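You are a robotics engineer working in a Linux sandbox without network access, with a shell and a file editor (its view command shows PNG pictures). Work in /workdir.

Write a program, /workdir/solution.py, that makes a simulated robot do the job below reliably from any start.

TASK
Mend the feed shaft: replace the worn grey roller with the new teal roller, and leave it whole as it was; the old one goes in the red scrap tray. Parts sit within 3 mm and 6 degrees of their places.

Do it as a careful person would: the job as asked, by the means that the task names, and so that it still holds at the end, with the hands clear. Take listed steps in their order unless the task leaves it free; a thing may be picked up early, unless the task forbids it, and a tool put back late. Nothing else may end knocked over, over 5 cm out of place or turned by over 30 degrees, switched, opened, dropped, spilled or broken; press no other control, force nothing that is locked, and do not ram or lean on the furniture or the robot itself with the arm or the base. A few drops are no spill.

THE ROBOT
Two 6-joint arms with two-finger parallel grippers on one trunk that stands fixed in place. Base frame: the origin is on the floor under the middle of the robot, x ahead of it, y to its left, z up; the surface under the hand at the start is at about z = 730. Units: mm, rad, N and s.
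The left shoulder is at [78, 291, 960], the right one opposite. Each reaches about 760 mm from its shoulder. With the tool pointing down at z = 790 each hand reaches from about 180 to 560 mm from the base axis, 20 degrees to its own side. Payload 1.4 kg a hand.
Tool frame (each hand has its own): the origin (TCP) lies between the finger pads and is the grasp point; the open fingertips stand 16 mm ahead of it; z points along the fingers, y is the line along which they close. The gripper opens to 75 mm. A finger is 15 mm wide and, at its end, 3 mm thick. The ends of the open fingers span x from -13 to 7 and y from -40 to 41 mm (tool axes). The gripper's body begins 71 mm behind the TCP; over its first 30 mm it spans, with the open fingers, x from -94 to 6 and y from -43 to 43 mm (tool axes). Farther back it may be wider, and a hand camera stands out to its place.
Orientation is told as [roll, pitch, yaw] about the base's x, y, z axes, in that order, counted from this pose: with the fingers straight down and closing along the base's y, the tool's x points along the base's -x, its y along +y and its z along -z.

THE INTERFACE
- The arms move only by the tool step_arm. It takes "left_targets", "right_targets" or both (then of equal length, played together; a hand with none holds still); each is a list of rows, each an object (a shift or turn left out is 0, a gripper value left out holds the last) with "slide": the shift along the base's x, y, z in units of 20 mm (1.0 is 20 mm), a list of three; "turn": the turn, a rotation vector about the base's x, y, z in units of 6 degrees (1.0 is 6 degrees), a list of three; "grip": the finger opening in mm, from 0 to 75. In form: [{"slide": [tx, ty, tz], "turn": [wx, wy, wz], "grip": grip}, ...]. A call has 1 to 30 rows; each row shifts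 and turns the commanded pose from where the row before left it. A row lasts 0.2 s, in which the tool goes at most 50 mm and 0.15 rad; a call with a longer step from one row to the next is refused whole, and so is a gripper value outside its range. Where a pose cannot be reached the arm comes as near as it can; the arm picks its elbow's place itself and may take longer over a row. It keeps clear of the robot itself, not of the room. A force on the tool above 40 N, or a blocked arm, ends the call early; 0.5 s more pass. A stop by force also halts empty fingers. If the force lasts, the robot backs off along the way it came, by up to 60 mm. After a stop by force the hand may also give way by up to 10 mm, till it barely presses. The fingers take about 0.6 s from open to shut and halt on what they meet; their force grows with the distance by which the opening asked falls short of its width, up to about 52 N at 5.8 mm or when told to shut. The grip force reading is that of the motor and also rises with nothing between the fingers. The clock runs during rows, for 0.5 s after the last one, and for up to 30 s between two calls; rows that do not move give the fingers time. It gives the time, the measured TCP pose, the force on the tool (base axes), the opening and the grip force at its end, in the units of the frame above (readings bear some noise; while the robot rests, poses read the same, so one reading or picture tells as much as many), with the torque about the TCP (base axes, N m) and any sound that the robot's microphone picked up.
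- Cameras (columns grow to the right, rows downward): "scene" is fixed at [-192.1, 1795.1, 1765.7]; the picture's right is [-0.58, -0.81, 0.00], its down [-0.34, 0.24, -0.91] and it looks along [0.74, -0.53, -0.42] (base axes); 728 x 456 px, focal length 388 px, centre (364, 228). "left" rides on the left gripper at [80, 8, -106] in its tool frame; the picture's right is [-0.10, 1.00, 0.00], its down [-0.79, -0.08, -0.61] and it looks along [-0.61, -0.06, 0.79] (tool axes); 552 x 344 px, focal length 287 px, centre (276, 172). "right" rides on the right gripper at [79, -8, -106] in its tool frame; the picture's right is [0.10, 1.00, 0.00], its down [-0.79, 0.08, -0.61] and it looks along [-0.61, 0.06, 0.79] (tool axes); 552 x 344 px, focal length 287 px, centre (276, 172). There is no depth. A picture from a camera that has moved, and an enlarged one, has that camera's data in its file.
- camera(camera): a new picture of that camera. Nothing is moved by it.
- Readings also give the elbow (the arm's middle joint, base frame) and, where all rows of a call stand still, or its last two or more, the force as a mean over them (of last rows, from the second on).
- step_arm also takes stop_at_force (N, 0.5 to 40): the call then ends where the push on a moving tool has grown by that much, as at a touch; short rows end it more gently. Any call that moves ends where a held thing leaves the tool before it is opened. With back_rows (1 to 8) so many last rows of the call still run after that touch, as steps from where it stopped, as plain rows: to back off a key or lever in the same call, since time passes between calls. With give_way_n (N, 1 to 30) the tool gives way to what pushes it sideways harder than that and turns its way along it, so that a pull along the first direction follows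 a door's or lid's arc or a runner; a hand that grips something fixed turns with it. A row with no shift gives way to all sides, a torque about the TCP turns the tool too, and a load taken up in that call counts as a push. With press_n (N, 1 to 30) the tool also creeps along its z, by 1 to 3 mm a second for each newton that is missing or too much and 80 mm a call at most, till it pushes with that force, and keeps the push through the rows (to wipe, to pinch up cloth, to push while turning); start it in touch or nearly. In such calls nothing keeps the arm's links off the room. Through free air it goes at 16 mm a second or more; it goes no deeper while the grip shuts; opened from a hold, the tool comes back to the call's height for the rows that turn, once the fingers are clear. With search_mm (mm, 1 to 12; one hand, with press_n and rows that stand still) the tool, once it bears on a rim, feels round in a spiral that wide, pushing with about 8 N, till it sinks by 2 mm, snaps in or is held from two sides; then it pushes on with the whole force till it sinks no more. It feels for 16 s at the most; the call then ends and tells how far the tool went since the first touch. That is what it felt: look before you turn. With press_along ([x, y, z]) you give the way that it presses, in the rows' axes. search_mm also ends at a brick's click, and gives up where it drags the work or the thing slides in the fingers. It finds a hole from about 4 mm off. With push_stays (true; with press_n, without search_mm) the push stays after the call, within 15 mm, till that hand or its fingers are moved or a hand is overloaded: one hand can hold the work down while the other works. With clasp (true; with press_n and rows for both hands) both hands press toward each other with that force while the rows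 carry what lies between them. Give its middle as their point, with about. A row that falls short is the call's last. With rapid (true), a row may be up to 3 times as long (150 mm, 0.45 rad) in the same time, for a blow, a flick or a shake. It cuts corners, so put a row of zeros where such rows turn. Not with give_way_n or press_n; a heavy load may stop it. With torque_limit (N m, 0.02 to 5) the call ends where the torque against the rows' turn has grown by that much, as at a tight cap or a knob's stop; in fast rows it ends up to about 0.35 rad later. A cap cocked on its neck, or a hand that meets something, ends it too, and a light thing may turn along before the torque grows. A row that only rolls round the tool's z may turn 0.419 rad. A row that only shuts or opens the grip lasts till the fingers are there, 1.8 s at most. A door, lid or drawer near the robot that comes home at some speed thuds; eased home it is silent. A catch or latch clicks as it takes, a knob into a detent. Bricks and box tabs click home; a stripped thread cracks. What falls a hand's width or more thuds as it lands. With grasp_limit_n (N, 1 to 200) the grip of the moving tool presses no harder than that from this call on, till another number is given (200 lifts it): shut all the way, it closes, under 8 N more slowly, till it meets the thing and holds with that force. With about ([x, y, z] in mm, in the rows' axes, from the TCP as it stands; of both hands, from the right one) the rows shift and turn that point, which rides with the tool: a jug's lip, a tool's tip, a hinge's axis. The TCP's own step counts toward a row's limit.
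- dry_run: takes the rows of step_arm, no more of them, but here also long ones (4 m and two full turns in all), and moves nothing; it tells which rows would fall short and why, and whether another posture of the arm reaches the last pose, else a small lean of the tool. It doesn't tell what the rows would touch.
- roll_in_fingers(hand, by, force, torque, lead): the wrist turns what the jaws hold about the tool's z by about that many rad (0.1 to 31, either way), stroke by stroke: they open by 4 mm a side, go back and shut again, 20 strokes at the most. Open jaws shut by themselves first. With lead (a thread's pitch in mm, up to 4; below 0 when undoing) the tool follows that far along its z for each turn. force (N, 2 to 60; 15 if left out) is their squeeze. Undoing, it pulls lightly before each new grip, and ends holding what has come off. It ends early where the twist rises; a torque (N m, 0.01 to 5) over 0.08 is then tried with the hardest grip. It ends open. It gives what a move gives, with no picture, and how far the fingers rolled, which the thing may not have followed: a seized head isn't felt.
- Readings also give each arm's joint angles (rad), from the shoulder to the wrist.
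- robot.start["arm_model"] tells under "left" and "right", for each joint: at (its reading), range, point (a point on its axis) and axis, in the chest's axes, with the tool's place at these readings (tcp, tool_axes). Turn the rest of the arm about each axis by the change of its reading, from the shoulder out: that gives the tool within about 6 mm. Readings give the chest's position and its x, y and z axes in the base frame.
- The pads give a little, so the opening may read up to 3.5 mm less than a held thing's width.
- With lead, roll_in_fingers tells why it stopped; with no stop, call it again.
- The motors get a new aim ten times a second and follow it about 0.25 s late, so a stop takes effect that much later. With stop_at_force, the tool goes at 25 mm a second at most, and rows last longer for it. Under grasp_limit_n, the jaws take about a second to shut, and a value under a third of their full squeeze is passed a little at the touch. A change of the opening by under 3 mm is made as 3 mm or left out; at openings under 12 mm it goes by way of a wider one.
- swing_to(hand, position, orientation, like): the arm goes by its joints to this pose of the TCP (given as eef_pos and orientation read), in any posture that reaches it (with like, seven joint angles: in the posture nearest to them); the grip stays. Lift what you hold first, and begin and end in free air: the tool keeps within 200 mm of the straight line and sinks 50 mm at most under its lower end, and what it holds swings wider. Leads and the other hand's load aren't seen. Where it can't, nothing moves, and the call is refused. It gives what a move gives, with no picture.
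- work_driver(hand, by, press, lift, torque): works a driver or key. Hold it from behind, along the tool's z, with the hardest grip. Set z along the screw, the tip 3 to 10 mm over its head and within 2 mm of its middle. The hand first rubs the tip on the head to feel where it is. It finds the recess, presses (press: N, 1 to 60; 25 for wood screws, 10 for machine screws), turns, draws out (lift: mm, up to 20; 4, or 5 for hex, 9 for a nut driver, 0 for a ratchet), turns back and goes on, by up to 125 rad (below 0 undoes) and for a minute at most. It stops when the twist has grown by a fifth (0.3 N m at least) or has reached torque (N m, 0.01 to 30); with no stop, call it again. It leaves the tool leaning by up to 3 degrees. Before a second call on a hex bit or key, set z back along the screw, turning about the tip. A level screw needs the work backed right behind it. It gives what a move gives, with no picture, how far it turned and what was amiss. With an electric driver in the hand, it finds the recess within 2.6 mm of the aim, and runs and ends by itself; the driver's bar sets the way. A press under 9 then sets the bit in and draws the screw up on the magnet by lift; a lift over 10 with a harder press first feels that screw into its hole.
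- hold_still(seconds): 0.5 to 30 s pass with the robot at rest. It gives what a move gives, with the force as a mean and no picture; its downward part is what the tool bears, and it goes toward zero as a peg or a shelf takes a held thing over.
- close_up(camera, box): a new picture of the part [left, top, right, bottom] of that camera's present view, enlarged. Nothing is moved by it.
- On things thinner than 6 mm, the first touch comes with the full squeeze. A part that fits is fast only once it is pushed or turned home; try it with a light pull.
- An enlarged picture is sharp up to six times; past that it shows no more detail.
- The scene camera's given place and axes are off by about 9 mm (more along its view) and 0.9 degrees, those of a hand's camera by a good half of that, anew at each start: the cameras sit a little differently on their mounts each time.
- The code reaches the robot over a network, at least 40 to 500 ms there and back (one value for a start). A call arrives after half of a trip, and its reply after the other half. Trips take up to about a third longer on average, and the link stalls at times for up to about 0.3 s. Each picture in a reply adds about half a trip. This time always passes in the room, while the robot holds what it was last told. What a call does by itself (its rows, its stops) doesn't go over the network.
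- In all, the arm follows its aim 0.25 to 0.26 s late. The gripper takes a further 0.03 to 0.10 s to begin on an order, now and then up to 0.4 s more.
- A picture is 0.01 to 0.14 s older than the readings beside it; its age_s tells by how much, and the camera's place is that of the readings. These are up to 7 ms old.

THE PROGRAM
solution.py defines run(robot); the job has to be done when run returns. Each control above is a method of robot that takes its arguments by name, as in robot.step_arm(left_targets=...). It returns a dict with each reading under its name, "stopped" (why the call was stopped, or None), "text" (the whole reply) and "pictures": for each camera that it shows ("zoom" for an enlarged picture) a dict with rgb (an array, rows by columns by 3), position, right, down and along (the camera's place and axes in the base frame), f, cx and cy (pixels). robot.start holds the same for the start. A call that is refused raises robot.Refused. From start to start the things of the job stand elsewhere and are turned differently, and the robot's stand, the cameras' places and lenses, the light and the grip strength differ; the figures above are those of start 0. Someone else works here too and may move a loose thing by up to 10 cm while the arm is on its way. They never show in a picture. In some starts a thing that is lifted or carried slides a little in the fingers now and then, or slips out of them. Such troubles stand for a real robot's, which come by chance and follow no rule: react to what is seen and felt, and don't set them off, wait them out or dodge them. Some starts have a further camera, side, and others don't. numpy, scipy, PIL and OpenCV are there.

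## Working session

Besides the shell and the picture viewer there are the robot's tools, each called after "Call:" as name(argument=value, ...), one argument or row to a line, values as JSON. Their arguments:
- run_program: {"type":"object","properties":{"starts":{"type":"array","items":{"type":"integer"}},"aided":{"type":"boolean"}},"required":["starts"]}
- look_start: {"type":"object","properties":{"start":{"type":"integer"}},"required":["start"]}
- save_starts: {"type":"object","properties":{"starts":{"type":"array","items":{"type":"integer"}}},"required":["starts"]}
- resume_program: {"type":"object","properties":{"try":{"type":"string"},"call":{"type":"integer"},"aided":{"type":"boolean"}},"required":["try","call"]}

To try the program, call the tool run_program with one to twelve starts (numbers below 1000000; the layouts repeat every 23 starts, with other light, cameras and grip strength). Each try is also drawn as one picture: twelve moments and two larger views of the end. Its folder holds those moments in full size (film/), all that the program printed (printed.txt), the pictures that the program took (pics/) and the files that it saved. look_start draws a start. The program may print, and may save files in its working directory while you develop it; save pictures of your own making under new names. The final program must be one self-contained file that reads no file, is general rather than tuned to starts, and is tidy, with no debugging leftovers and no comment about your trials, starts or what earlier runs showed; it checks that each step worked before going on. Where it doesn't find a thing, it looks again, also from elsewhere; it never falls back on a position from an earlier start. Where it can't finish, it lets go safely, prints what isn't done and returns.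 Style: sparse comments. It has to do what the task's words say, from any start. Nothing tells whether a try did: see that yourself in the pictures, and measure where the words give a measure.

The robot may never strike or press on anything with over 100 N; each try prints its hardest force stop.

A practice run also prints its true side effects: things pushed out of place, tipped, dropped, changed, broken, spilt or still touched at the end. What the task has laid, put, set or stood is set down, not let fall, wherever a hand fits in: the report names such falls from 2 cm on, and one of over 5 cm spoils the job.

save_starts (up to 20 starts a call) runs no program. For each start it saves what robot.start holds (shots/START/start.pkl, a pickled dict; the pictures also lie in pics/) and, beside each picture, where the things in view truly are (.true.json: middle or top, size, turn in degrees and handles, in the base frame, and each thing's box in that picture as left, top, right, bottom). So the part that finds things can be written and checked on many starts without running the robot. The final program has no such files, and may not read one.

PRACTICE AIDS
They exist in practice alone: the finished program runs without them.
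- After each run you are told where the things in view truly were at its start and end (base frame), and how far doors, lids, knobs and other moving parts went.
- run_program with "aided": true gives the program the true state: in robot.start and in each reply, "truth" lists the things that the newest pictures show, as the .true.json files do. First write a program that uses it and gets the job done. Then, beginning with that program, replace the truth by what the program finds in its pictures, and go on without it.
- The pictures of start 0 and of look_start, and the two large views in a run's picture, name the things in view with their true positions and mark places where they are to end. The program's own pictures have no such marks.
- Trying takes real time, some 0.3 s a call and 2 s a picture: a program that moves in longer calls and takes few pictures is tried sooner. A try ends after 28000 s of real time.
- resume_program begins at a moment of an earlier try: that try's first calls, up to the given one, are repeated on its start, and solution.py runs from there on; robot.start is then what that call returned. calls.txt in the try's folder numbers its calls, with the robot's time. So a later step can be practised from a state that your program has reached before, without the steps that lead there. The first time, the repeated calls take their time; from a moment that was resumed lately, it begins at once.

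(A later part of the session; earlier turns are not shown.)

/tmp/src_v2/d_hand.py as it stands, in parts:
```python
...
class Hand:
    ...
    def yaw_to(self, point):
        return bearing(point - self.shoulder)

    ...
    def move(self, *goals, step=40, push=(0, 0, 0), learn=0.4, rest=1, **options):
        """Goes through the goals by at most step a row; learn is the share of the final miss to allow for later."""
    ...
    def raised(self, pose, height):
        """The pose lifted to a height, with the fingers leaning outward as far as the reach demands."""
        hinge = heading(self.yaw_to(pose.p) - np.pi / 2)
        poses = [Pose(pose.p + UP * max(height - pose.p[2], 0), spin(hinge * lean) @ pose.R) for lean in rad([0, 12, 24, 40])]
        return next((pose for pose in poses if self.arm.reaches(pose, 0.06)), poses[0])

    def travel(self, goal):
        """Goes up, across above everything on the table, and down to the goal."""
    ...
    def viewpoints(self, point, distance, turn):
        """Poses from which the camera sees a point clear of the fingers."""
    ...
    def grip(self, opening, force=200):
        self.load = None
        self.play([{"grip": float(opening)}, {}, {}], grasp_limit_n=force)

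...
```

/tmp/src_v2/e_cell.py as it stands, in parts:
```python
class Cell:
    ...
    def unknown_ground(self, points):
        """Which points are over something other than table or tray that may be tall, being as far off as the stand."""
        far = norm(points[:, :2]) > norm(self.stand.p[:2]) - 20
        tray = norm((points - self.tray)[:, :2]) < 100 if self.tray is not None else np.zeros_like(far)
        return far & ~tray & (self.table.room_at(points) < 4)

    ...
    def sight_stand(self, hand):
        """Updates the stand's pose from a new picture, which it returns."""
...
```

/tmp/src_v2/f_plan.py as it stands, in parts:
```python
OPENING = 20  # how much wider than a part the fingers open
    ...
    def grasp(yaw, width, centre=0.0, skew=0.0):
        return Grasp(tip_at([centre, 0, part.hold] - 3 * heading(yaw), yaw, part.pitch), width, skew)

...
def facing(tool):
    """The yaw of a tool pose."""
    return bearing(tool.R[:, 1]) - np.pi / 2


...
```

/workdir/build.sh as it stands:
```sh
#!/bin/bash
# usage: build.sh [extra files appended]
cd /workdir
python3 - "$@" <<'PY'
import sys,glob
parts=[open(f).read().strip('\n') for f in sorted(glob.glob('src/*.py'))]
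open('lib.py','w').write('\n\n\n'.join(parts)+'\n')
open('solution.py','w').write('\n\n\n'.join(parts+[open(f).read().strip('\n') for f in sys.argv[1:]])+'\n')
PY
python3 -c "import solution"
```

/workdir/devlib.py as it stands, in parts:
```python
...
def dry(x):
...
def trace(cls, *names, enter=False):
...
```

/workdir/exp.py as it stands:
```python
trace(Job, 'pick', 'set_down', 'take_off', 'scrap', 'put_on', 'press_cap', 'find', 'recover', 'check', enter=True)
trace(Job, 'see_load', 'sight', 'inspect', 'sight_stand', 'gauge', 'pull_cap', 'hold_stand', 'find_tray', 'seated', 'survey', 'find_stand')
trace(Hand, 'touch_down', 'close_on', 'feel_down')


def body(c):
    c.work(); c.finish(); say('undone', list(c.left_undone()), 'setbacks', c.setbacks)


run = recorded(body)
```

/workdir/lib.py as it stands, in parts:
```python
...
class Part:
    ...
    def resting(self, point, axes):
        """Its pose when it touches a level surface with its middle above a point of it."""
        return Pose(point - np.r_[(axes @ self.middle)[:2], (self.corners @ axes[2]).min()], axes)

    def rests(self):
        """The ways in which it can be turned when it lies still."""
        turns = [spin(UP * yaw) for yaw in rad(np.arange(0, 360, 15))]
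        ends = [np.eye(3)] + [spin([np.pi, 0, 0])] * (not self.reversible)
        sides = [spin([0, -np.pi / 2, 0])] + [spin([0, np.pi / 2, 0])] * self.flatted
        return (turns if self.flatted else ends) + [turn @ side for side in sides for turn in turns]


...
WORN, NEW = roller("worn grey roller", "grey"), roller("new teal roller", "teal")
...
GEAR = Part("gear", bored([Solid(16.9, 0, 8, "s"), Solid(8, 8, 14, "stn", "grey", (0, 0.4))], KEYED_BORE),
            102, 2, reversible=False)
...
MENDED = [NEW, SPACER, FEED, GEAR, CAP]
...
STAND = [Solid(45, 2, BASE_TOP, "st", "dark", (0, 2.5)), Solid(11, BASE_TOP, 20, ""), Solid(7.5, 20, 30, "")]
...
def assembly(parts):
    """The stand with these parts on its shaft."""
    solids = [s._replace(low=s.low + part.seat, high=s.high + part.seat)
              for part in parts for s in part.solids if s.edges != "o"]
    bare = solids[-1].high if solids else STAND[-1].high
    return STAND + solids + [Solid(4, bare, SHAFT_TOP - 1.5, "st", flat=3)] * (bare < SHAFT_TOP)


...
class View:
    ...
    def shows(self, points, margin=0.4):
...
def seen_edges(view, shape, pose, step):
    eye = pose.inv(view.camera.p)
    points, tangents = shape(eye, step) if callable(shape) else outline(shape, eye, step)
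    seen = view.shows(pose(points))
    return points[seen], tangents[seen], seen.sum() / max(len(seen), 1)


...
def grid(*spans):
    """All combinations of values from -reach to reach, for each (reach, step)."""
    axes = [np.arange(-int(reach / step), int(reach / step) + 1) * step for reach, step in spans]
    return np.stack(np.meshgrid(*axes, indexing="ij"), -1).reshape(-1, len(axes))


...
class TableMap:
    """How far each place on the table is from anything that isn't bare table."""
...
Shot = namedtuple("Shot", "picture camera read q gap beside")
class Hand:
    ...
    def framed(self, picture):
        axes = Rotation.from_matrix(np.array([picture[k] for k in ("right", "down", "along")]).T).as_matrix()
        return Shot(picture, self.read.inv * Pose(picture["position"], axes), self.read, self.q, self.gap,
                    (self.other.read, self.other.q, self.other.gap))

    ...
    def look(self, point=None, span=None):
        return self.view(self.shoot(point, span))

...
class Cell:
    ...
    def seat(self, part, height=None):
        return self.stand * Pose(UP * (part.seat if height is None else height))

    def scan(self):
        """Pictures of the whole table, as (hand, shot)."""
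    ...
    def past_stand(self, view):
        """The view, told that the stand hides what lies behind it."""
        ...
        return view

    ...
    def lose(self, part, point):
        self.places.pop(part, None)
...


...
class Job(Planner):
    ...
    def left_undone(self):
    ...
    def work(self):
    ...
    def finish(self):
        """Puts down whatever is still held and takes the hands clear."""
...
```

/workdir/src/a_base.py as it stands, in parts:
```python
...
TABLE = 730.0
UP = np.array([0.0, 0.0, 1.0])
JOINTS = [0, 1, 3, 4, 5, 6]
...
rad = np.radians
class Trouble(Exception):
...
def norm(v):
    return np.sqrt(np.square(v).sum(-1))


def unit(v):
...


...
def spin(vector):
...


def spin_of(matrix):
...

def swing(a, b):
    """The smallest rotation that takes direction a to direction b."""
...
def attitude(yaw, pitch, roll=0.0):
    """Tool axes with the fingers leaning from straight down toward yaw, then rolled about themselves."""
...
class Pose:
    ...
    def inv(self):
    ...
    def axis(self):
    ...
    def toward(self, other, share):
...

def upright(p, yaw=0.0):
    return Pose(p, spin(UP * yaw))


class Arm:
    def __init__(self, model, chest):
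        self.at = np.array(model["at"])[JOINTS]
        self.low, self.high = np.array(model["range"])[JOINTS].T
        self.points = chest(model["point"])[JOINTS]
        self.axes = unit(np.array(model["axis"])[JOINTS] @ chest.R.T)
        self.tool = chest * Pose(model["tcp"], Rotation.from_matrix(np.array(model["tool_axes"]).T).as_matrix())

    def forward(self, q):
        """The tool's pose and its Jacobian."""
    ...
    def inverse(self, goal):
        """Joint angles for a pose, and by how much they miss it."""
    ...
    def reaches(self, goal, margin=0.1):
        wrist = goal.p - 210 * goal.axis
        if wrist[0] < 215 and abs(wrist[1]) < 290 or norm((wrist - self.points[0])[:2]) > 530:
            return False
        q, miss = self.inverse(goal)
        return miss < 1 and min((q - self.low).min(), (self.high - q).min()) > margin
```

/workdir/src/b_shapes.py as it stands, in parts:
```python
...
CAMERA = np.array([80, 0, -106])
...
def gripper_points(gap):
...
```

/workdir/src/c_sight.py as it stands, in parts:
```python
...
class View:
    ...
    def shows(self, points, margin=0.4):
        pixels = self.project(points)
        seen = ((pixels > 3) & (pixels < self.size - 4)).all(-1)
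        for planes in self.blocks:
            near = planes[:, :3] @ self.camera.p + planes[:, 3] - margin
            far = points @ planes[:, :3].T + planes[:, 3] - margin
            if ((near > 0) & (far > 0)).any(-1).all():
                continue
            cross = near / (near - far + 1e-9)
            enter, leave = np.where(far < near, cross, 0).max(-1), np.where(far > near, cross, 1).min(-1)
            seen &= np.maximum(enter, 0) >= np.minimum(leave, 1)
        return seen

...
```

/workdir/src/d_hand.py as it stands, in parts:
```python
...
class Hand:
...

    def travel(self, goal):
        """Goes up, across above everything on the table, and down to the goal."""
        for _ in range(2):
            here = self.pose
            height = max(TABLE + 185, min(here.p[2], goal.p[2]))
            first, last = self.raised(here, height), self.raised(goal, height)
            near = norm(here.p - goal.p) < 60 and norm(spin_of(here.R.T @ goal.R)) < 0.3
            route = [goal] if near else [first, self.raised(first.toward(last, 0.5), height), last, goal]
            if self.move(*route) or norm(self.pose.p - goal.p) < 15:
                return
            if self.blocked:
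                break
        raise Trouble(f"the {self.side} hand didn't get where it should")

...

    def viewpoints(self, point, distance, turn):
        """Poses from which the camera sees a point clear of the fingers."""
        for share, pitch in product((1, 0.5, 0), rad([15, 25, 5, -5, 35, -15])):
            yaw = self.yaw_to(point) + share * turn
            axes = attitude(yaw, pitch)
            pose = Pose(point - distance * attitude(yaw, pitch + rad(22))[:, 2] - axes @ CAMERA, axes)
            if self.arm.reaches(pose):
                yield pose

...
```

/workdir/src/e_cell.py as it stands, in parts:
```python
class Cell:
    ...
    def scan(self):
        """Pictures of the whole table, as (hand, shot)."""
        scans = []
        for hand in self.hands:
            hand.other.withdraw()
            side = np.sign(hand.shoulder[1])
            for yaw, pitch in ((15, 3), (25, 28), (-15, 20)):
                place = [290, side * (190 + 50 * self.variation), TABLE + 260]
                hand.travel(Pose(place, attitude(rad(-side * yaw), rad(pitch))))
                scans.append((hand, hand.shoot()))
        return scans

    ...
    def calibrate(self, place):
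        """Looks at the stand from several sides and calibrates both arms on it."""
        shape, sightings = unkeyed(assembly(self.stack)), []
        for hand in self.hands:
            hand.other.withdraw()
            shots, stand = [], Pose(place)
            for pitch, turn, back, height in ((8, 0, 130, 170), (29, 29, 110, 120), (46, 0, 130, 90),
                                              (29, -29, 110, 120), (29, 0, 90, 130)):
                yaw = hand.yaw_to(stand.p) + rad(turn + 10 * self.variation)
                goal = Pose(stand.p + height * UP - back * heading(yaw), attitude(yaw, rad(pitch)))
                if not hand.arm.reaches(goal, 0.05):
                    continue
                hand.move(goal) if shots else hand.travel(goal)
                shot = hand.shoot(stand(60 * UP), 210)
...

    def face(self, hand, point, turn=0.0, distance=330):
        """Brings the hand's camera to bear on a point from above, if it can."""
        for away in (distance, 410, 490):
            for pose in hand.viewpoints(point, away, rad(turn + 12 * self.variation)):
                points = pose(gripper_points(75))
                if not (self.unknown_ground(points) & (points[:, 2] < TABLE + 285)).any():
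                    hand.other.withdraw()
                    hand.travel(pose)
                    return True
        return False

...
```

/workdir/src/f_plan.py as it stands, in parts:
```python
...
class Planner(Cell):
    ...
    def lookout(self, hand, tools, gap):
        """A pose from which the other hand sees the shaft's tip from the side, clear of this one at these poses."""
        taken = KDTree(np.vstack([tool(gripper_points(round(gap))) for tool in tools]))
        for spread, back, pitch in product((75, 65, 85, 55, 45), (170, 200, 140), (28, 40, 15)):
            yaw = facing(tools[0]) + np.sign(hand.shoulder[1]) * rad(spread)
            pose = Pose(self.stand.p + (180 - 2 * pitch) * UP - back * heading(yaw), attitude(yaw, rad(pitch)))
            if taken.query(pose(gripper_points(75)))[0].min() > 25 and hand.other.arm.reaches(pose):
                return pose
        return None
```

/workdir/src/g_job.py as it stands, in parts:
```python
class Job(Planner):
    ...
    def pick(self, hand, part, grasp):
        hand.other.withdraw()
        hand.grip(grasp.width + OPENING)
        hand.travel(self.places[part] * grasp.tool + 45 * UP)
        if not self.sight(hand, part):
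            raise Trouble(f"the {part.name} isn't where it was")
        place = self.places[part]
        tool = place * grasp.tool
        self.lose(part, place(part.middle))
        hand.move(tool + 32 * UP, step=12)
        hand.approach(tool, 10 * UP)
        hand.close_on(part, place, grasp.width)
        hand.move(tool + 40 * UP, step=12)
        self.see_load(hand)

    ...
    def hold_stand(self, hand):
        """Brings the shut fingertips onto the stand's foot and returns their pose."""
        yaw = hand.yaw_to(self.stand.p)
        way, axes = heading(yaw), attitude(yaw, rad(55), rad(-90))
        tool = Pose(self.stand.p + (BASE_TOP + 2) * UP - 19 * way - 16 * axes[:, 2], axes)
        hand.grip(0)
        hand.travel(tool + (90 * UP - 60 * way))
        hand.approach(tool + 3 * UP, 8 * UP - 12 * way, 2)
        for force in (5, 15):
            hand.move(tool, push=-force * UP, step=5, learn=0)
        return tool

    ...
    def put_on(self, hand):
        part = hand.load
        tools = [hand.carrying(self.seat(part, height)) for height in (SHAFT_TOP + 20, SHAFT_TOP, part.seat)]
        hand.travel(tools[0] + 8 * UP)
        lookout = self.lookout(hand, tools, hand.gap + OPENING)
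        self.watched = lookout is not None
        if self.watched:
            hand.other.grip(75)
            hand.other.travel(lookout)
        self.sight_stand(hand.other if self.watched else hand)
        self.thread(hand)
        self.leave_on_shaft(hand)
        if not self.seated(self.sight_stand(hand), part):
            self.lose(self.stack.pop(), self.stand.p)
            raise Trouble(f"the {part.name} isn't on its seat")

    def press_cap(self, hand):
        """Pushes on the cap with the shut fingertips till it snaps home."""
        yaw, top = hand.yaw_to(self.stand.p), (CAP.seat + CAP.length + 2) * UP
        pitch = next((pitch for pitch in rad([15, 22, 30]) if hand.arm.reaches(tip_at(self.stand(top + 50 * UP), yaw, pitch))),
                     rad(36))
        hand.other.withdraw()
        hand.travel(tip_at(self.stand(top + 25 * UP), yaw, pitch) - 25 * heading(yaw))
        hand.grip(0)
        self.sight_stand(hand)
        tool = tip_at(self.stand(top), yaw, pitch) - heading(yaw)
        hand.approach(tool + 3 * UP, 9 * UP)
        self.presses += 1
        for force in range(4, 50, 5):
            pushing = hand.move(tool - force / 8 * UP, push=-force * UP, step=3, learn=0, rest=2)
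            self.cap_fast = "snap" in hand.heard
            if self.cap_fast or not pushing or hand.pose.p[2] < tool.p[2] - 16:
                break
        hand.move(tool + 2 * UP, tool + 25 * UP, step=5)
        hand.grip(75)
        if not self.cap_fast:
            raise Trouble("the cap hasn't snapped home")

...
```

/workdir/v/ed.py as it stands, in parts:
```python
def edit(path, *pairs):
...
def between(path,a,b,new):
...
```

```bash
cd /workdir && python3 - <<'E'
import sys; sys.path.insert(0,'/tmp')
from ed import *
edit('src/c_sight.py',
('''            far = points @ planes[:, :3].T + planes[:, 3] - margin
''','''            far = points[seen] @ planes[:, :3].T + (planes[:, 3] - margin)
'''),
('''            seen &= np.maximum(enter, 0) >= np.minimum(leave, 1)''','''            seen[seen] = np.maximum(enter, 0) >= np.minimum(leave, 1)'''))
edit('src/a_base.py',
('''def upright(p, yaw=0.0):''','''def near(a, b, distance, angle):
    return norm(a.p - b.p) < distance and np.trace(a.R.T @ b.R) > 1 + 2 * np.cos(angle)


def upright(p, yaw=0.0):'''),
('''np.array(model["tool_axes"]).T).as_matrix())
''','''np.array(model["tool_axes"]).T).as_matrix())
        self.missed = []
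'''),
('''        q, miss = self.inverse(goal)
        return miss < 1''','''        if any(near(goal, pose, 40, 0.25) for pose in self.missed):
            return False
        q, miss = self.inverse(goal)
        return miss < 1'''))
between('src/d_hand.py','    def travel(self, goal):','    def viewpoints(','''    def travel(self, goal, alone=True):
        """Goes up, across above everything on the table, and down to the goal; alone, the other hand makes room."""
        if alone:
            self.other.withdraw()
        for _ in range(2):
            here = self.pose
            height = max(TABLE + 185, min(here.p[2], goal.p[2]))
            first, last = self.raised(here, height), self.raised(goal, height)
            route = [first, self.raised(first.toward(last, 0.5), height), last] * (not near(here, goal, 60, 0.3))
            if self.move(*route, goal) or near(self.pose, goal, 15, 0.1):
                return
            if self.blocked:
                break
        self.arm.missed = self.arm.missed[-3:] + [goal]
        raise Trouble(f"the {self.side} hand didn't get where it should")

    def withdraw(self):
        if norm(self.pose.p - self.home.p) > 30:
            self.travel(self.home, alone=False)

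''')
edit('src/e_cell.py',
('''            hand.other.withdraw()
            side = np.sign''','''            side = np.sign'''),
('''            hand.other.withdraw()
            shots, stand''','''            shots, stand'''),
('''                    hand.other.withdraw()
                    hand.travel(pose)''','''                    hand.travel(pose)'''))
edit('src/g_job.py',
('''        hand.other.withdraw()
        hand.grip(grasp.width + OPENING)
        hand.travel(self.places''','''        hand.grip(grasp.width + OPENING)
        hand.travel(self.places'''),
('''        hand.other.withdraw()
        hand.grip(grasp.width + OPENING)
        tool =''','''        hand.grip(grasp.width + OPENING)
        tool ='''),
('''        hand.other.withdraw()
        hand.travel(tip_at''','''        hand.travel(tip_at'''),
('hand.travel(tool + (90 * UP - 60 * way))','hand.travel(tool + (90 * UP - 60 * way), alone=False)'),
('''        hand.travel(tools[0] + 8 * UP)
        lookout = self.lookout(hand, tools, hand.gap + OPENING)
        self.watched = lookout is not None
        if self.watched:
            hand.other.grip(75)
            hand.other.travel(lookout)
        self.sight_stand(hand.other if self.watched else hand)
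''','''        lookout = self.lookout(hand, tools, hand.gap + OPENING)
        self.watched = lookout is not None
        if not self.watched and self.face(hand, self.stand(40 * UP)):
            self.sight_stand(hand)
        hand.travel(tools[0] + 8 * UP)
        if self.watched:
            hand.other.grip(75)
            hand.other.travel(lookout, alone=False)
            self.sight_stand(hand.other)
'''))
between('src/f_plan.py','''        for spread, back, pitch in product((75''',None,'''        heights = np.array([0, 60, 100, 120, 140, 160])[:, None] * UP
        for spread, pitch, distance in product((75, 65, 85, 55, 100, 45), (28, 15, 40, 3, -8), (310, 340, 280)):
            yaw = facing(tools[0]) + np.sign(hand.shoulder[1]) * rad(spread)
            pose = looking_at(self.stand.p + 75 * UP, distance, yaw, rad(pitch), rad(42))
            points = pose(gripper_points(75))
            if (taken.query(points)[0].min() > 25 and self.clear_above(points) and hand.other.arm.reaches(pose)):
                return pose
        return None
''')
edit('src/f_plan.py',('''        heights = np.array([0, 60, 100, 120, 140, 160])[:, None] * UP
''',''),('if (taken.query(points)[0].min() > 25 and self.clear_above(points) and hand.other.arm.reaches(pose)):','if taken.query(points)[0].min() > 25 and self.clear_above(points) and hand.other.arm.reaches(pose):'))
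edit('src/e_cell.py',
('''                points = pose(gripper_points(75))
                if not (self.unknown_ground(points) & (points[:, 2] < TABLE + 285)).any():
''','''                if self.clear_above(pose(gripper_points(75))):
'''),
('''    def face(self''','''    def clear_above(self, points):
        return not (self.unknown_ground(points) & (points[:, 2] < TABLE + 285)).any()

    def face(self'''))
edit('src/d_hand.py',
('''            yaw = self.yaw_to(point) + share * turn
            axes = attitude(yaw, pitch)
            pose = Pose(point - distance * attitude(yaw, pitch + rad(22))[:, 2] - axes @ CAMERA, axes)
''','''            pose = looking_at(point, distance, self.yaw_to(point) + share * turn, pitch, rad(22))
'''))
open('src/b_shapes.py','a').write('''

def looking_at(point, distance, yaw, pitch, ahead):
    """The tool pose whose camera has a point at that distance, and at an angle ahead of where the fingers point."""
    axes = attitude(yaw, pitch)
    return Pose(point - distance * attitude(yaw, pitch + ahead)[:, 2] - axes @ CAMERA, axes)
''')
E
grep -n "near\b" src/*.py | cut -c1-140; python3 - <<'E'
import pickle
L=pickle.load(open('/workdir/runs/037_start0/rec.pkl','rb'))
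r=L[1][2]; print({k:(v if k!='pictures' and k!='truth' and k!='text' else '...') for k,v in r.items()})
p=L[0][2]['pictures']['left']; print({k:v for k,v in p.items() if k!='rgb'})
print(L[0][2]['arm_model']['left'])
E
```

```text
src/a_base.py:104:def near(a, b, distance, angle):
src/a_base.py:152:        if any(near(goal, pose, 40, 0.25) for pose in self.missed):
src/b_shapes.py:1:# edges names the outlines to rely on: s sides, b bottom, t top, n near rim of an end, c corners of the flat, o a bore's m
src/c_sight.py:35:            near = planes[:, :3] @ self.camera.p + planes[:, 3] - margin
src/c_sight.py:37:            if ((near > 0) & (far > 0)).any(-1).all():
src/c_sight.py:39:            cross = near / (near - far + 1e-9)
src/c_sight.py:40:            enter, leave = np.where(far < near, cross, 0).max(-1), np.where(far > near, cross, 1).min(-1)
src/c_sight.py:298:    """The pose of a part that lies near a point in any way, or None."""
src/c_sight.py:334:            near = seen & (apart < 220) & (norm(tint) < 0.2)
src/c_sight.py:335:            if near.sum() > 200:
src/c_sight.py:337:                plain = (norm(tint - np.median(tint[near], 0)) < 0.15) & (edge < 140)
src/d_hand.py:101:            route = [first, self.raised(first.toward(last, 0.5), height), last] * (not near(here, goal, 60, 0.3))
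src/d_hand.py:102:            if self.move(*route, goal) or near(self.pose, goal, 15, 0.1):
src/e_cell.py:123:        near = norm(found.pose.p - self.seat(part).p) < 4
src/e_cell.py:124:        return near and found.quality > 0.4 and colour_share(view, solids, found.pose)[0] > 0.5
src/e_cell.py:151:    def tray_in(views, near):
src/e_cell.py:155:            pixels = blob(view, "red", near)
src/e_cell.py:186:        """Notes the part's pose if two views show it near the point."""
src/f_plan.py:73:                near = norm((points - place(other.middle))[:, :2]) < other.body.radius + 8
src/f_plan.py:74:                hit |= near & (points[:, 2] < place(other.corners)[:, 2].max() + 12)
{'stopped': None, 'text': '...', 'time_s': 2.8, 'left_eef_pos': [287.8, 169.6, 995.8], 'left_orientation': [-0.004, -0.003, -0.005], 'left_ft_force': [0.9, 0.3, 0.4], 'left_mean force': [0.06, -0.01, -0.33], 'left_wrist_torque': [0.0, 0.0, -0.02], 'left_finger_gap': 75.0, 'left_finger_force': 0.1, 'left_joint angles': [0.447, 0.11, 0.0, 1.648, 1.382, 1.569, 0.442], 'left_elbow': [103.9, 279.1, 1221.9], 'right_eef_pos': [259.0, -338.7, 962.4], 'right_orientation': [-0.005, -0.169, -0.002], 'right_ft_force': [2.1, 0.6, 0.3], 'right_mean force': [1.66, -0.62, 0.84], 'right_wrist_torque': [-0.02, 0.0, -0.03], 'right_finger_gap': 75.0, 'right_finger_force': 0.0, 'right_joint angles': [-0.175, -0.255, 0.0, 2.1, 1.129, 1.548, -0.169], 'right_elbow': [14.0, -291.8, 1215.0], "right joints allow a turn about the tool's z of": [2.443, -1.92], 'chest position': [-0.0, -0.1, 960.1], 'chest axes': [[1.0, 0.0, 0.0], [0.0, 1.0, 0.0], [0.0, 0.0, 1.0]], 'truth': '...', 'pictures': '...'}
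{'position': array([ 208.9,  177.7, 1101.9]), 'right': array([ 0.1031,  0.9946, -0.0024]), 'down': array([ 0.7846, -0.0799,  0.6148]), 'along': array([ 0.6113, -0.0652, -0.7887]), 'f': 287.4, 'cx': 276.0, 'cy': 172.0, 'age_s': 0.048}
{'at': [0.44715, 0.10926, 0.0, 1.64707, 1.38195, 1.5694, 0.44227], 'range': [[-2.58309, 3.01942], [-1.53589, 2.05949], [0.0, 0.0], [0.03491, 3.05433], [-1.53589, 1.53589], [0.03491, 3.10669], [-2.05949, 2.05949]], 'point': [[60.0, 300.0, -40.9], [78.0, 291.3, 0.0], [78.0, 291.3, 0.0], [104.0, 278.9, 262.4], [331.1, 170.0, 276.2], [366.9, 152.8, 202.3], [331.4, 169.8, 166.9]], 'axis': [[0.0, 0.0, -1.0], [0.4324, 0.9017, 0.0], [0.0, 0.0, 0.0], [0.4324, 0.9017, 0.0], [0.4324, 0.9017, 0.0], [0.9017, -0.4324, 0.0034], [-0.0025, 0.0026, 1.0]], 'slides': [False, False, False, False, False, False, False], 'tcp': [287.7, 169.7, 35.8], 'tool_axes': [[-1.0, 0.0049, -0.0025], [0.0049, 1.0, -0.0026], [0.0025, -0.0026, -1.0]]}
```

```bash
cd /workdir && sed -i 's/def near(a, b/def alike(a, b/; s/any(near(goal/any(alike(goal/' src/a_base.py && sed -i 's/not near(here/not alike(here/; s/or near(self.pose/or alike(self.pose/' src/d_hand.py && cat > fake.py <<'E'
"""fake.py layouts... [drop=PART] [seed=N] [v]: kinematic stand-in with perfect sight, to check the planning."""
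import sys,pickle,time
exec(open('/workdir/lib.py').read())
np.set_printoptions(precision=1,suppress=True,linewidth=200)
START=pickle.load(open('/workdir/shots/0/start.pkl','rb'))
LAY={0:(500,103,-129,428,-133,-110,490,319,-73,407,-167,-85,0),1:(480,20,-81,491,-262,-4,521,194,-125,546,-271,-97,0),2:(419,-61,-51,602,-52,120,302,103,-43,614,-139,-32,43),
3:(466,-89,-143,435,-288,-26,541,163,-92,465,-308,-84,0),4:(465,207,-98,440,-126,-48,491,363,-97,459,-33,-91,0),5:(464,80,-99,591,-199,153,513,288,-78,490,-129,-80,0),
6:(513,86,-44,388,-211,-142,440,284,-126,426,-188,-72,0),7:(526,65,-85,446,-215,74,453,281,-117,457,-127,-93,0),8:(479,37,-136,434,-271,71,546,205,-114,505,-227,-105,0),
9:(442,64,-77,645,-122,156,304,193,-33,610,-150,-45,45),10:(547,94,-133,529,-225,-28,498,243,-87,509,-136,-82,0),11:(464,1,-98,399,-255,-8,396,152,-112,383,-231,-76,7),
12:(472,-76,-124,545,-277,-154,465,127,-94,447,-287,-63,0),13:(440,51,-12,624,-154,-153,285,161,-50,601,-194,-48,44),14:(473,148,-91,398,-24,161,422,336,-95,380,-96,-73,-5),
15:(470,191,-55,450,-90,39,521,351,-72,502,-15,-82,0),16:(472,-8,-82,430,-259,179,457,166,-78,508,-277,-78,0),17:(478,63,-108,393,-240,-47,479,259,-87,408,-147,-96,10),
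18:(434,35,-86,400,-174,-173,613,128,-145,336,-149,-148,-40),19:(478,106,-153,494,-103,-151,579,323,-67,533,-147,-102,0)}
def layout(n):
    if n in LAY: return LAY[n]
    g=np.random.default_rng(n); th=g.choice([0,0,0,43,-43])+g.uniform(-7,7); F=upright([0,0,0],rad(th))
    s=np.array([g.uniform(460,550),g.uniform(-90,210),0]) if abs(th)<20 else np.array([g.uniform(415,450),g.uniform(-70,70),0])
    t=s+F([g.uniform(-80,80),g.uniform(150,250),0]); b=s+F([g.uniform(-90,60),-g.uniform(190,280),0]); r=b+F([g.uniform(-60,60),g.uniform(-80,80),0])
    return (*s[:2],th-90+g.uniform(-60,50),*r[:2],g.uniform(-180,180),*t[:2],th-90+g.uniform(-30,30),*b[:2],th-90,th)
class Refused(Exception): pass
class World:
    Refused=Refused
    def __init__(s,n,opt):
        L=layout(n); s.start=START; s.opt=opt; s.g=np.random.default_rng(n+100*int(opt.get('seed',0))); s.notes=[]; s.calls=0; s.t=0; s.picks=0
        s.stand=upright([L[0],L[1],TABLE],rad(L[2]-90)); s.tray=upright([L[6],L[7],TABLE],rad(L[8])); s.board=upright([L[9],L[10],TABLE],rad(L[11])); s.frame=upright(s.stand.p,rad(L[12]))
        s.at={p:s.stand*Pose(UP*p.seat) for p in [WORN]+MENDED[1:]}; s.at[NEW]=upright([L[3],L[4],TABLE+9],rad(L[5]-90))
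        if n in (5,12): s.at[NEW]=NEW.resting(np.r_[L[3:5],TABLE],spin(np.cross(UP,unit(np.r_[L[3:5],TABLE]-s.board.p))*rad(30 if n==5 else 42))@s.at[NEW].R)
        s.h={}
    def note(s,*a):
        m=' '.join(map(str,a))+' @'+s.where()
        if m not in s.notes: s.notes.append(m)
        if 'v' in s.opt: print('   !',m)
    def where(s):
        f=sys._getframe(); o=[]
        while f:
            if f.f_code.co_name in 'pick lower take_off put_on press_cap face hold_stand free_stand withdraw retreat'.split(): o.append(f.f_code.co_name)
            f=f.f_back
        return '<'.join(o)
    def solid(s,P):
        f=s.frame.inv(P); t=s.tray.inv(P); b=s.board.inv(P); a=norm((P-s.stand.p)[:,:2]); z=f[:,2]
        m=np.abs(t[:,:2]).max(1)
        return dict(leaflet=(abs(f[:,1])<210)&(f[:,0]>96+z*.5)&(f[:,0]<290)&(z<266),table=z<-3,tray=(m<61)&(m>55)&(z<32),
                    board=(abs(b[:,0])<100)&(abs(b[:,1])<80)&(z<6),stand=(a<44)&(z<12)|(a<4)&(z<116))
    def floor(s,p): 
        return TABLE+(9 if (np.abs(s.board.inv(p)[:2])<[100,80]).all() else 4 if np.abs(s.tray.inv(p)[:2]).max()<58 else 0)
    def settle(s,part):
        p=s.at[part]; m=p(part.middle); f=np.r_[m[:2],s.floor(m)]
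        if norm((p.p-s.stand.p)[:2])<6 and p.axis[2]>.98: s.at[part]=s.stand*Pose(UP*part.seat); return
        if p(part.corners)[:,2].min()-f[2]>10: s.note('dropped',part.name)
        if abs(p.axis[2])>np.cos(rad(27 if part is not GEAR else 60)): R=swing(p.axis*np.sign(p.axis[2]),UP)@p.R
        else: R=swing(p.axis,unit(p.axis*[1,1,0]))@p.R
        if part.flatted and abs(R[2,2])<.5: R=spin(R[:,2]*0)@max((spin(R[:,2]*a)@R for a in rad(np.arange(0,360,3))),key=lambda Q:Q[2,0]*np.sign(R[2,0]+.6))
        s.at[part]=part.resting(f,R)
    def step_arm(s,left_targets=None,right_targets=None,**o):
        side='left' if left_targets else 'right'; H=getattr(s.job,side); S=s.h.setdefault(side,dict(pose=H.read,gap=75,load=None)); text='';stopped=None; s.calls+=1; s.t+=.7
        for k,row in enumerate(left_targets or right_targets):
            s.t+=.2; p=S['pose']
            if 'grip' in row:
                if row['grip']>0:
                    S['gap']=row['grip']
                    if S['load']: s.settle(S['load']); S['load']=None
                else:
                    S['gap']=0
                    for part,pl in s.at.items():
                        if norm(pl(part.middle)-p([0,0,10]))<19 and (part is H_wants[0]):
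                            S.update(load=part,held=p.inv*pl,gap=np.ptp(pl(part.corners)@p.R[:,1])-1); s.picks+=1
            if 'slide' in row:
                new=Pose(p.p+20*np.array(row['slide']),spin(np.array(row['turn'])*rad(6))@p.R); q,miss=H.arm.inverse(new); w=new.p-210*new.axis
                if miss>1.5 or (w[0]<190 and abs(w[1])<250): s.note('short',side,'miss %.0f'%miss,w.round()); text='out of reach'; break
                if S['load'] and 'stop_at_force' in o and (new*S['held'])(S['load'].corners)[:,2].min()<s.floor(new.p)-.5: stopped='force'; break
                S['pose']=p=new; S['q']=q; P=p(gripper_points(round(S['gap'])))
                if S['load']: P=np.vstack([P,(p*S['held'])(S['load'].corners)+3*UP])
                for name,hit in s.solid(P).items():
                    if hit.any() and 'stand' not in (name*('hold_stand' in s.where() or bool(S['load']))): s.note('HIT',name,side)
                for part,pl in s.at.items():
                    l=pl.inv(P)
                    if part is not S['load'] and not any(T['load'] is part for T in s.h.values()) and ((norm(l[:,:2])<min(part.body.radius,part.body.flat)-1)&(l[:,2]>1)&(l[:,2]<part.body.high-1)).any() and 'press_cap' not in s.where(): s.note('HIT',part.name,side)
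                O=H.other; d=KDTree(O.read(gripper_points(round(O.gap)))).query(P)[0].min()
                if d<8: s.note('HIT other hand')
                A=lambda h,t:np.linspace(t.p-120*t.axis,t.p-250*t.axis,6)
                if norm(A(H,p)[:,None]-A(O,O.read)).min()<110: s.note('wrists near')
            if 'press_n' in o and S['load']: S['pose']=p-UP*min(80,(p*S['held']).p[2]-TABLE-S['load'].seat)
            if S['load']: s.at[S['load']]=S['pose']*S['held']
        if S['load'] and S['load'].name.startswith(s.opt.get('drop','#')) and s.at[S['load']].p[2]>TABLE+135 and (S['load'] is NEW or s.g.random()<.3):
            part=S['load']; s.opt=dict(s.opt,drop='#'); S.update(load=None,gap=0)
            while True:
                f=s.frame([s.g.uniform(-160,70),s.g.uniform(-220,220),0])
                if norm(f-s.stand.p)>70 and all(norm((f-x.p)[:2])>45 for x in s.at.values()) and norm(f-s.tray.p)>100: break
            R=part.rests(); R=R[s.g.integers(len(R))] if s.g.random()<.7 else R[s.g.integers(2)]
            s.at[part]=part.resting(np.r_[f[:2],s.floor(f)],R); s.note('(slip)',part.name,s.at[part].p.round(),s.at[part].axis)
        if 'press_cap' in s.where(): text+='heard: snap'
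        r=dict(text=text,stopped=stopped)
        for h in s.job.hands:
            T=s.h.setdefault(h.side,dict(pose=h.read,gap=75,load=None)); q=np.zeros(7); q[JOINTS]=T.get('q',h.q)
            r.update({h.side+'_'+k:v for k,v in dict(eef_pos=T['pose'].p,orientation=Rotation.from_matrix(T['pose'].R@attitude(0,0).T).as_euler('xyz'),finger_gap=T['gap'],finger_force=0,ft_force=[0,0,0]).items()}); r[h.side+'_joint angles']=q
        return r
H_wants=[None]
_c=Hand.close_on
def close_on(h,part,*a): H_wants[0]=part; _c(h,part,*a); H_wants[0]=None
Hand.close_on=close_on
def fake_shoot(h,point=None,span=None):
    h.robot.t+=.5; P=dict(START['pictures'][h.side]); r=Hand(h.robot,h.side) if not hasattr(h,'cam') else None
    if r: h.cam=r.framed(P).camera
    return Shot(P,h.cam,h.read,h.q,h.gap,(h.other.read,h.other.q,h.other.gap))
Hand.shoot=fake_shoot
class Fake(Job):
    def survey(s):
        W=s.W; s.scan(); s.stand=W.stand; s.tray=W.tray.p+4*UP; m=s.table=TableMap.__new__(TableMap); m.centre=s.stand.p
        shape=[2*r//m.STEP+1 for r in m.REACH]; C=grid(*[(r,m.STEP) for r in m.REACH],(0,1))+s.stand.p+5*UP; so=W.solid(C); f=W.frame.inv(C)
        free=~so['leaflet']&~so['board']&(np.abs(W.tray.inv(C)[:,:2]).max(1)>68)&(f[:,0]>-175)&(C[:,0]>230)&(abs(f[:,1])<430)&(f[:,0]<np.where(abs(f[:,1])<260,96,250))
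        m.room=m.STEP*cv2.distanceTransform(np.pad(free.reshape(shape),1).astype('u1'),cv2.DIST_L2,5)[1:-1,1:-1]
    def sight_stand(s,hand):
        v=hand.look()
        if hand.load: v.blocks.append(ConvexHull((hand.pose*hand.held)(hand.load.corners)).equations)
        a=seen_edges(v,STAND,s.stand,2)[2]; b=seen_edges(v,assembly(s.stack),s.stand,2)[2]
        if a<.35 or b<.45: s.W.note('stand poorly seen %.2f %.2f'%(a,b))
    def seated(s,view,part): return norm(s.W.at[part].p-s.seat(part).p)<4
    def see_load(s,hand): hand.held=s.W.h[hand.side]['held']
    def gauge(s,hand):
        if not s.watched: s.W.note('unwatched',hand.load.name)
        else:
            a=seen_edges(hand.other.look(),hand.load.solids,hand.pose*hand.held,2)[2]
            if a<.3: s.W.note('load poorly seen %.1f'%a,hand.load.name)
    def sight(s,hand,part):
        p=s.W.at[part]; a=seen_edges(hand.look(),part.solids,p,2)[2]
        if a<.5: s.W.note('part poorly seen %.1f'%a,part.name)
        if norm(p(part.middle)-s.places[part](part.middle))>20 or abs(p.axis@s.places[part].axis)<.95: s.lose(part,p(part.middle)); return False
        s.places[part]=Pose(p.p,s.places[part].R) if p.axis@s.places[part].axis>.99 else s.places[part]; return True
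    def find(s,part):
        p=s.W.at[part]; n=0; point=p(part.middle)
        for hand in sorted(s.hands,key=lambda hand:norm(hand.shoulder-point)):
            for turn in (-30,30):
                if n<2 and s.face(hand,point,turn): n+=s.past_stand(hand.look()).shows(point[None])[0]
        if n<2: s.W.note('views',n,part.name); raise Trouble('not found')
        s.places[part]=p*Pose(UP*part.length,spin([np.pi,0,0])) if part.reversible and p.axis[2]<-.5 else p; s.W.at[part]=s.places[part]
    def find_tray(s,hand):
        if not s.face(hand,s.tray,distance=380): raise Trouble('tray view')
        if hand.look().shows(s.W.tray(grid((60,60),(60,60),(0,1))+32*UP)).sum()<7: s.W.note('tray poorly seen')
    def find_stand(s):
        for turn in (25,-25):
            if not s.face(s.left,s.stand(70*UP),turn,290): s.W.note('no stand view')
    def pick(s,hand,part,g):
        if 'v' in s.W.opt: print('pick',hand.side,part.name,s.places[part].p,s.places[part].axis,'pitch %.0f'%np.degrees(np.arcsin((s.places[part]*g.tool).R[2,0]*-1)))
        super().pick(hand,part,g)
def one(n,opt):
    W=World(n,opt); j=W.job=Fake(W); j.W=W; t=time.time()
    global print
    P=print; print=lambda *a:W.notes.append(' '.join(map(str,a))) if a[0]=='Setback:' and 'v' not in opt else P(*a)
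    try: j.work(); j.finish()
    finally: print=P
    from collections import Counter
    P(n,'UNDONE' if list(j.left_undone()) else 'ok','picks',W.picks,'calls',W.calls,'t %.0f cpu %.0f'%(W.t,time.time()-t),'; '.join(k+'*%d'%c*(c>1) for k,c in Counter(W.notes).items())[:600],flush=True)
if __name__=='__main__':
    opt=dict((a+'=').split('=')[:2] for a in sys.argv[1:] if not a[0].isdigit())
    for a in sys.argv[1:]:
        if a[0].isdigit():
            b=a.split('-')
            for n in range(int(b[0]),int(b[-1])+1): one(n,opt)
E
./build.sh devlib.py exp.py; export OMP_NUM_THREADS=1 OPENBLAS_NUM_THREADS=1; (python3 fake.py 0-9 > /tmp/f1.txt 2>&1 & python3 fake.py 10-19 > /tmp/f2.txt 2>&1; wait); cat /tmp/f1.txt /tmp/f2.txt
```

```text
Traceback (most recent call last):
  File "/workdir/fake.py", line 157, in <module>
    for n in range(int(b[0]),int(b[-1])+1): one(n,opt)
                                            ~~~^^^^^^^
  File "/workdir/fake.py", line 148, in one
    try: j.work(); j.finish()
         ~~~~~~^^
  File "<string>", line 1659, in work
  File "<string>", line 1614, in step
  File "/workdir/fake.py", line 107, in survey
    W=s.W; s.scan(); s.stand=W.stand; s.tray=W.tray.p+4*UP; m=s.table=TableMap.__new__(TableMap); m.centre=s.stand.p
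           ~~~~~~^^
  File "<string>", line 965, in scan
  File "/workdir/fake.py", line 102, in fake_shoot
    if r: h.cam=r.framed(P).camera
                ~~~~~~~~^^^
  File "<string>", line 901, in framed
AttributeError: 'NoneType' object has no attribute 'read'
Traceback (most recent call last):
  File "/workdir/fake.py", line 157, in <module>
    for n in range(int(b[0]),int(b[-1])+1): one(n,opt)
                                            ~~~^^^^^^^
  File "/workdir/fake.py", line 148, in one
    try: j.work(); j.finish()
         ~~~~~~^^
  File "<string>", line 1659, in work
  File "<string>", line 1614, in step
  File "/workdir/fake.py", line 107, in survey
    W=s.W; s.scan(); s.stand=W.stand; s.tray=W.tray.p+4*UP; m=s.table=TableMap.__new__(TableMap); m.centre=s.stand.p
           ~~~~~~^^
  File "<string>", line 965, in scan
  File "/workdir/fake.py", line 102, in fake_shoot
    if r: h.cam=r.framed(P).camera
                ~~~~~~~~^^^
  File "<string>", line 901, in framed
AttributeError: 'NoneType' object has no attribute 'read'
```

```bash
cd /workdir && sed -i 's/    if r: h.cam=r.framed(P).camera/    if r: r.other=h.other; h.cam=r.framed(P).camera/' fake.py && cat > /tmp/fk.sh <<'E'
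#!/bin/bash
# fk.sh A B opts : two ranges in parallel
cd /workdir; export OMP_NUM_THREADS=1 OPENBLAS_NUM_THREADS=1; a=$1; b=$2; shift; shift
python3 fake.py $a "$@" > /tmp/f1.txt 2>&1 & python3 fake.py $b "$@" > /tmp/f2.txt 2>&1; wait; cat /tmp/f1.txt /tmp/f2.txt
E
chmod +x /tmp/fk.sh; /tmp/fk.sh 0-9 10-19
```

```text
0 ok picks 10 calls 195 t 391 cpu 8 HIT other hand @hold_stand<take_off; HIT table right @hold_stand<take_off; HIT table right @take_off; HIT table right @free_stand<take_off; HIT stand right @free_stand<take_off; load poorly seen 0.2 gear @put_on; load poorly seen 0.3 gear @put_on
1 ok picks 11 calls 209 t 418 cpu 9 HIT other hand @hold_stand<take_off; HIT table right @hold_stand<take_off; HIT table right @take_off; HIT table right @free_stand<take_off; HIT stand right @free_stand<take_off; load poorly seen 0.2 gear @put_on; load poorly seen 0.3 gear @put_on
2 UNDONE picks 0 calls 154 t 301 cpu 5 short right miss 0 [ 178. -243. 1113.] @hold_stand<take_off; Setback: the right hand didn't get where it should*12
3 UNDONE picks 1 calls 94 t 145 cpu 2 HIT other hand @hold_stand<take_off; HIT table right @hold_stand<take_off; HIT table right @take_off; HIT table right @free_stand<take_off; HIT stand right @free_stand<take_off; short right miss 0 [ 188. -227. 1057.] @withdraw<free_stand<take_off; Setback: the right hand didn't get where it should*14; short right miss 0 [ 185. -230. 1053.] @withdraw<face; short right miss 0 [ 185. -230. 1053.] @withdraw<lower; short right miss 0 [ 185. -230. 1053.] @withdraw
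4 ok picks 11 calls 207 t 418 cpu 8 HIT other hand @hold_stand<take_off; HIT table right @hold_stand<take_off; HIT table right @take_off; HIT board right @take_off; HIT table right @free_stand<take_off; HIT board right @free_stand<take_off; HIT stand right @free_stand<take_off; load poorly seen 0.2 gear @put_on; load poorly seen 0.3 gear @put_on
5 ok picks 11 calls 209 t 420 cpu 7 HIT other hand @hold_stand<take_off; HIT table right @hold_stand<take_off; HIT table right @take_off; HIT table right @free_stand<take_off; HIT stand right @free_stand<take_off; HIT leaflet right @pick<pick; HIT other hand @lower; HIT other hand @withdraw<pick<pick; load poorly seen 0.3 new teal roller @put_on; load poorly seen 0.2 gear @put_on; load poorly seen 0.3 gear @put_on
6 ok picks 10 calls 196 t 395 cpu 7 HIT other hand @hold_stand<take_off; HIT table right @hold_stand<take_off; HIT table right @take_off; HIT table right @free_stand<take_off; HIT stand right @free_stand<take_off; load poorly seen 0.2 gear @put_on; load poorly seen 0.3 gear @put_on
7 UNDONE picks 65 calls 904 t 1521 cpu 207 HIT other hand @hold_stand<take_off; HIT table right @hold_stand<take_off; HIT board right @hold_stand<take_off; HIT table right @take_off; HIT board right @take_off; HIT table right @free_stand<take_off; HIT board right @free_stand<take_off; HIT stand right @free_stand<take_off; Setback: the new teal roller can't be taken the right way round*12
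8 ok picks 11 calls 208 t 418 cpu 8 HIT other hand @hold_stand<take_off; HIT table right @hold_stand<take_off; HIT table right @take_off; HIT table right @free_stand<take_off; HIT stand right @free_stand<take_off; load poorly seen 0.2 gear @put_on; load poorly seen 0.3 gear @put_on
9 UNDONE picks 1 calls 95 t 148 cpu 3 HIT other hand @hold_stand<take_off; HIT table right @hold_stand<take_off; HIT table right @take_off; HIT table right @free_stand<take_off; HIT stand right @free_stand<take_off; short right miss 0 [ 190. -171. 1065.] @withdraw<free_stand<take_off; Setback: the right hand didn't get where it should*14; short right miss 0 [ 187. -174. 1061.] @withdraw<face; short right miss 0 [ 187. -174. 1061.] @withdraw<lower; short right miss 0 [ 187. -174. 1061.] @withdraw
10 ok picks 11 calls 209 t 423 cpu 12 HIT other hand @hold_stand<take_off; HIT table right @hold_stand<take_off; HIT table right @take_off; HIT board right @take_off; HIT table right @free_stand<take_off; HIT stand right @free_stand<take_off; load poorly seen 0.2 gear @put_on; load poorly seen 0.3 gear @put_on
11 UNDONE picks 1 calls 101 t 164 cpu 4 short right miss 0 [ 186. -215. 1190.] @face; short right miss 0 [ 182. -219. 1188.] @face; Setback: the right hand didn't get where it should*14; HIT other hand @hold_stand<take_off; HIT table right @hold_stand<take_off; HIT table right @take_off; HIT table right @free_stand<take_off; HIT stand right @free_stand<take_off; short right miss 0 [ 188. -204. 1082.] @withdraw<free_stand<take_off; short right miss 0 [ 183. -208. 1078.] @withdraw<face; short right miss 0 [ 183. -208. 1078.] @withdraw<lower; short right miss 0 [ 183. -208. 1078.] @withdraw
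12 UNDONE picks 1 calls 94 t 146 cpu 4 HIT other hand @hold_stand<take_off; HIT table right @hold_stand<take_off; HIT table right @take_off; HIT table right @free_stand<take_off; HIT stand right @free_stand<take_off; short right miss 0 [ 188. -225. 1073.] @withdraw<free_stand<take_off; Setback: the right hand didn't get where it should*14; short right miss 0 [ 184. -228. 1068.] @withdraw<face; short right miss 0 [ 184. -228. 1068.] @withdraw<lower; short right miss 0 [ 184. -228. 1068.] @withdraw
13 UNDONE picks 0 calls 154 t 308 cpu 8 short right miss 0 [ 190. -210. 1111.] @hold_stand<take_off; Setback: the right hand didn't get where it should*12
14 ok picks 11 calls 209 t 430 cpu 13 HIT other hand @hold_stand<take_off; HIT table right @hold_stand<take_off; HIT table right @take_off; HIT board right @take_off; HIT new teal roller right @take_off; HIT table right @free_stand<take_off; HIT board right @free_stand<take_off; HIT new teal roller right @free_stand<take_off; HIT stand right @free_stand<take_off; load poorly seen 0.2 gear @put_on; load poorly seen 0.3 gear @put_on
15 ok picks 11 calls 207 t 421 cpu 11 HIT other hand @hold_stand<take_off; HIT table right @hold_stand<take_off; HIT table right @take_off; HIT board right @take_off; HIT table right @free_stand<take_off; HIT board right @free_stand<take_off; HIT stand right @free_stand<take_off; load poorly seen 0.3 new teal roller @put_on; load poorly seen 0.2 gear @put_on; load poorly seen 0.3 gear @put_on
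16 UNDONE picks 1 calls 95 t 148 cpu 3 HIT other hand @hold_stand<take_off; HIT table right @hold_stand<take_off; HIT table right @take_off; HIT table right @free_stand<take_off; HIT stand right @free_stand<take_off; short right miss 0 [ 190. -217. 1097.] @withdraw<free_stand<take_off; Setback: the right hand didn't get where it should*14; short right miss 0 [ 183. -221. 1093.] @withdraw<face; short right miss 0 [ 183. -221. 1093.] @withdraw<lower; short right miss 0 [ 183. -221. 1093.] @withdraw
17 ok picks 11 calls 207 t 414 cpu 10 HIT other hand @hold_stand<take_off; HIT table right @hold_stand<take_off; HIT board right @hold_stand<take_off; HIT table right @take_off; HIT board right @take_off; HIT table right @free_stand<take_off; HIT board right @free_stand<take_off; HIT stand right @free_stand<take_off; HIT other hand @pick<pick; HIT other hand @lower; load poorly seen 0.2 gear @put_on; load poorly seen 0.3 gear @put_on
18 UNDONE picks 0 calls 154 t 303 cpu 5 short right miss 0 [ 189. -225. 1119.] @hold_stand<take_off; short right miss 0 [ 189. -226. 1119.] @hold_stand<take_off; Setback: the right hand didn't get where it should*12
19 ok picks 10 calls 195 t 394 cpu 6 HIT other hand @hold_stand<take_off; HIT table right @hold_stand<take_off; HIT table right @take_off; HIT table right @free_stand<take_off; HIT stand right @free_stand<take_off; HIT leaflet left @lower; load poorly seen 0.3 new teal roller @put_on; load poorly seen 0.2 gear @put_on; load poorly seen 0.3 gear @put_on
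```

```bash
cd /workdir && cat > exp.py <<'E'
def run(robot):
    c = Job(robot); g = np.random.default_rng(1); out = []
    c.left.withdraw(); c.right.withdraw()
    while len(out) < 420:
        h = c.hands[len(out) % 2]; s = np.sign(h.shoulder[1])
        p = np.array([g.uniform(200, 480), s * g.uniform(-200, 420), g.choice([750, 860, 920, 1000])])
        goal = Pose(p, attitude(h.yaw_to(p) + rad(g.uniform(-80, 80)), rad(g.uniform(-38, 56))))
        w = goal.p - 210 * goal.axis; q, miss = h.arm.inverse(goal)
        if w[0] > 250 or miss > 1 or min((q - h.arm.low).min(), (h.arm.high - q).min()) < .06: continue
        row = {"slide": ((goal.p - h.command.p) / 20).tolist(), "turn": (spin_of(goal.R @ h.command.R.T) / rad(6)).tolist()}
        try: t = robot.dry_run(**{h.side + '_targets': [row]})['text']
        except robot.Refused as e: t = 'REFUSED ' + str(e)
        out.append((h.side, goal.p, goal.R, q, t))
    pickle.dump(out, open('dry.pkl', 'wb'))
E
./build.sh devlib.py exp.py
```

```text
(no output)
```

Call:
run_program(
  starts=[2],
  aided=true,
)

```text
start 2: the program crashed; ended at 3 s after 2 calls; force stops 0; side effects: none; picture: runs/039_start2/film.png
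truly, at the start (base frame, mm): feed shaft stand middle [419.0, -61.0, 792.0], turned -51.0 degrees; new teal roller middle [602.0, -52.0, 754.0], turned 120.0 degrees; shaft spacer middle [419.0, -61.0, 798.0], turned -51.0 degrees; feed roller middle [419.0, -61.0, 819.0], turned -51.0 degrees; drive gear middle [419.0, -61.0, 839.0], turned -51.0 degrees; retaining cap middle [419.0, -61.0, 854.0], turned -51.0 degrees; worn grey roller middle [422.0, -58.0, 775.0], turned -51.0 degrees; scrap top [302.0, 103.0, 734.0], turned -43.0 degrees; red scrap tray middle [302.0, 103.0, 746.0], turned -43.0 degrees; roller board middle [614.0, -139.0, 734.0], turned -32.0 degrees; feed shaft leaflet middle [674.0, 176.0, 863.0], turned -47.0 degrees
truly, at the end (base frame, mm): feed shaft stand middle [419.0, -61.0, 792.0], turned -51.0 degrees; new teal roller middle [602.0, -52.0, 754.0], turned 120.0 degrees; shaft spacer middle [419.0, -61.0, 798.0], turned -51.0 degrees; feed roller middle [419.0, -61.0, 819.0], turned -51.0 degrees; drive gear middle [419.0, -61.0, 839.0], turned -51.0 degrees; retaining cap middle [419.0, -61.0, 854.0], turned -51.0 degrees; worn grey roller middle [422.0, -58.0, 775.0], turned -51.0 degrees; scrap top [302.0, 103.0, 734.0], turned -43.0 degrees; red scrap tray middle [302.0, 103.0, 746.0], turned -43.0 degrees; roller board middle [614.0, -139.0, 734.0], turned -32.0 degrees; school goods board middle [375.0, 304.0, 569.0], turned -45.0 degrees
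Traceback (most recent call last):
  File "solution.py", line 1888, in run
    c.left.withdraw(); c.right.withdraw()
    ~~~~~~~~~~~~~~~^^
  File "solution.py", line 825, in withdraw
    self.travel(self.home, alone=False)
    ~~~~~~~~~~~^^^^^^^^^^^^^^^^^^^^^^^^
  File "solution.py", line 816, in travel
    if self.move(*route, goal) or alike(self.pose, goal, 15, 0.1):
       ~~~~~~~~~^^^^^^^^^^^^^^
  File "solution.py", line 1807, in wrapped
    finally: (s if isinstance(s, Hand) else s.left).robot.mark()
             ~~~~~~~~~~~~~~~~~~~~~~~~~~~~~~~~~~~~~~~~~~~~~~~~~^^
Refused: no such method
```

```bash
cd /workdir && python3 - <<'E'
import pickle,re,numpy as np,glob,collections
D=pickle.load(open(sorted(glob.glob('runs/*/dry.pkl'))[-1],'rb'))
C=collections.Counter(re.sub(r'[-\d.]+','#',d[4])[:230].replace('left','S').replace('right','S') for d in D)
for k,v in C.most_common(8): print(v,repr(k))
E
```

```text
Traceback (most recent call last):
  File "<stdin>", line 2, in <module>
IndexError: list index out of range
```

```bash
cd /workdir && sed -i '1i import pickle' exp.py && ./build.sh exp.py
```

```text
(no output)
```

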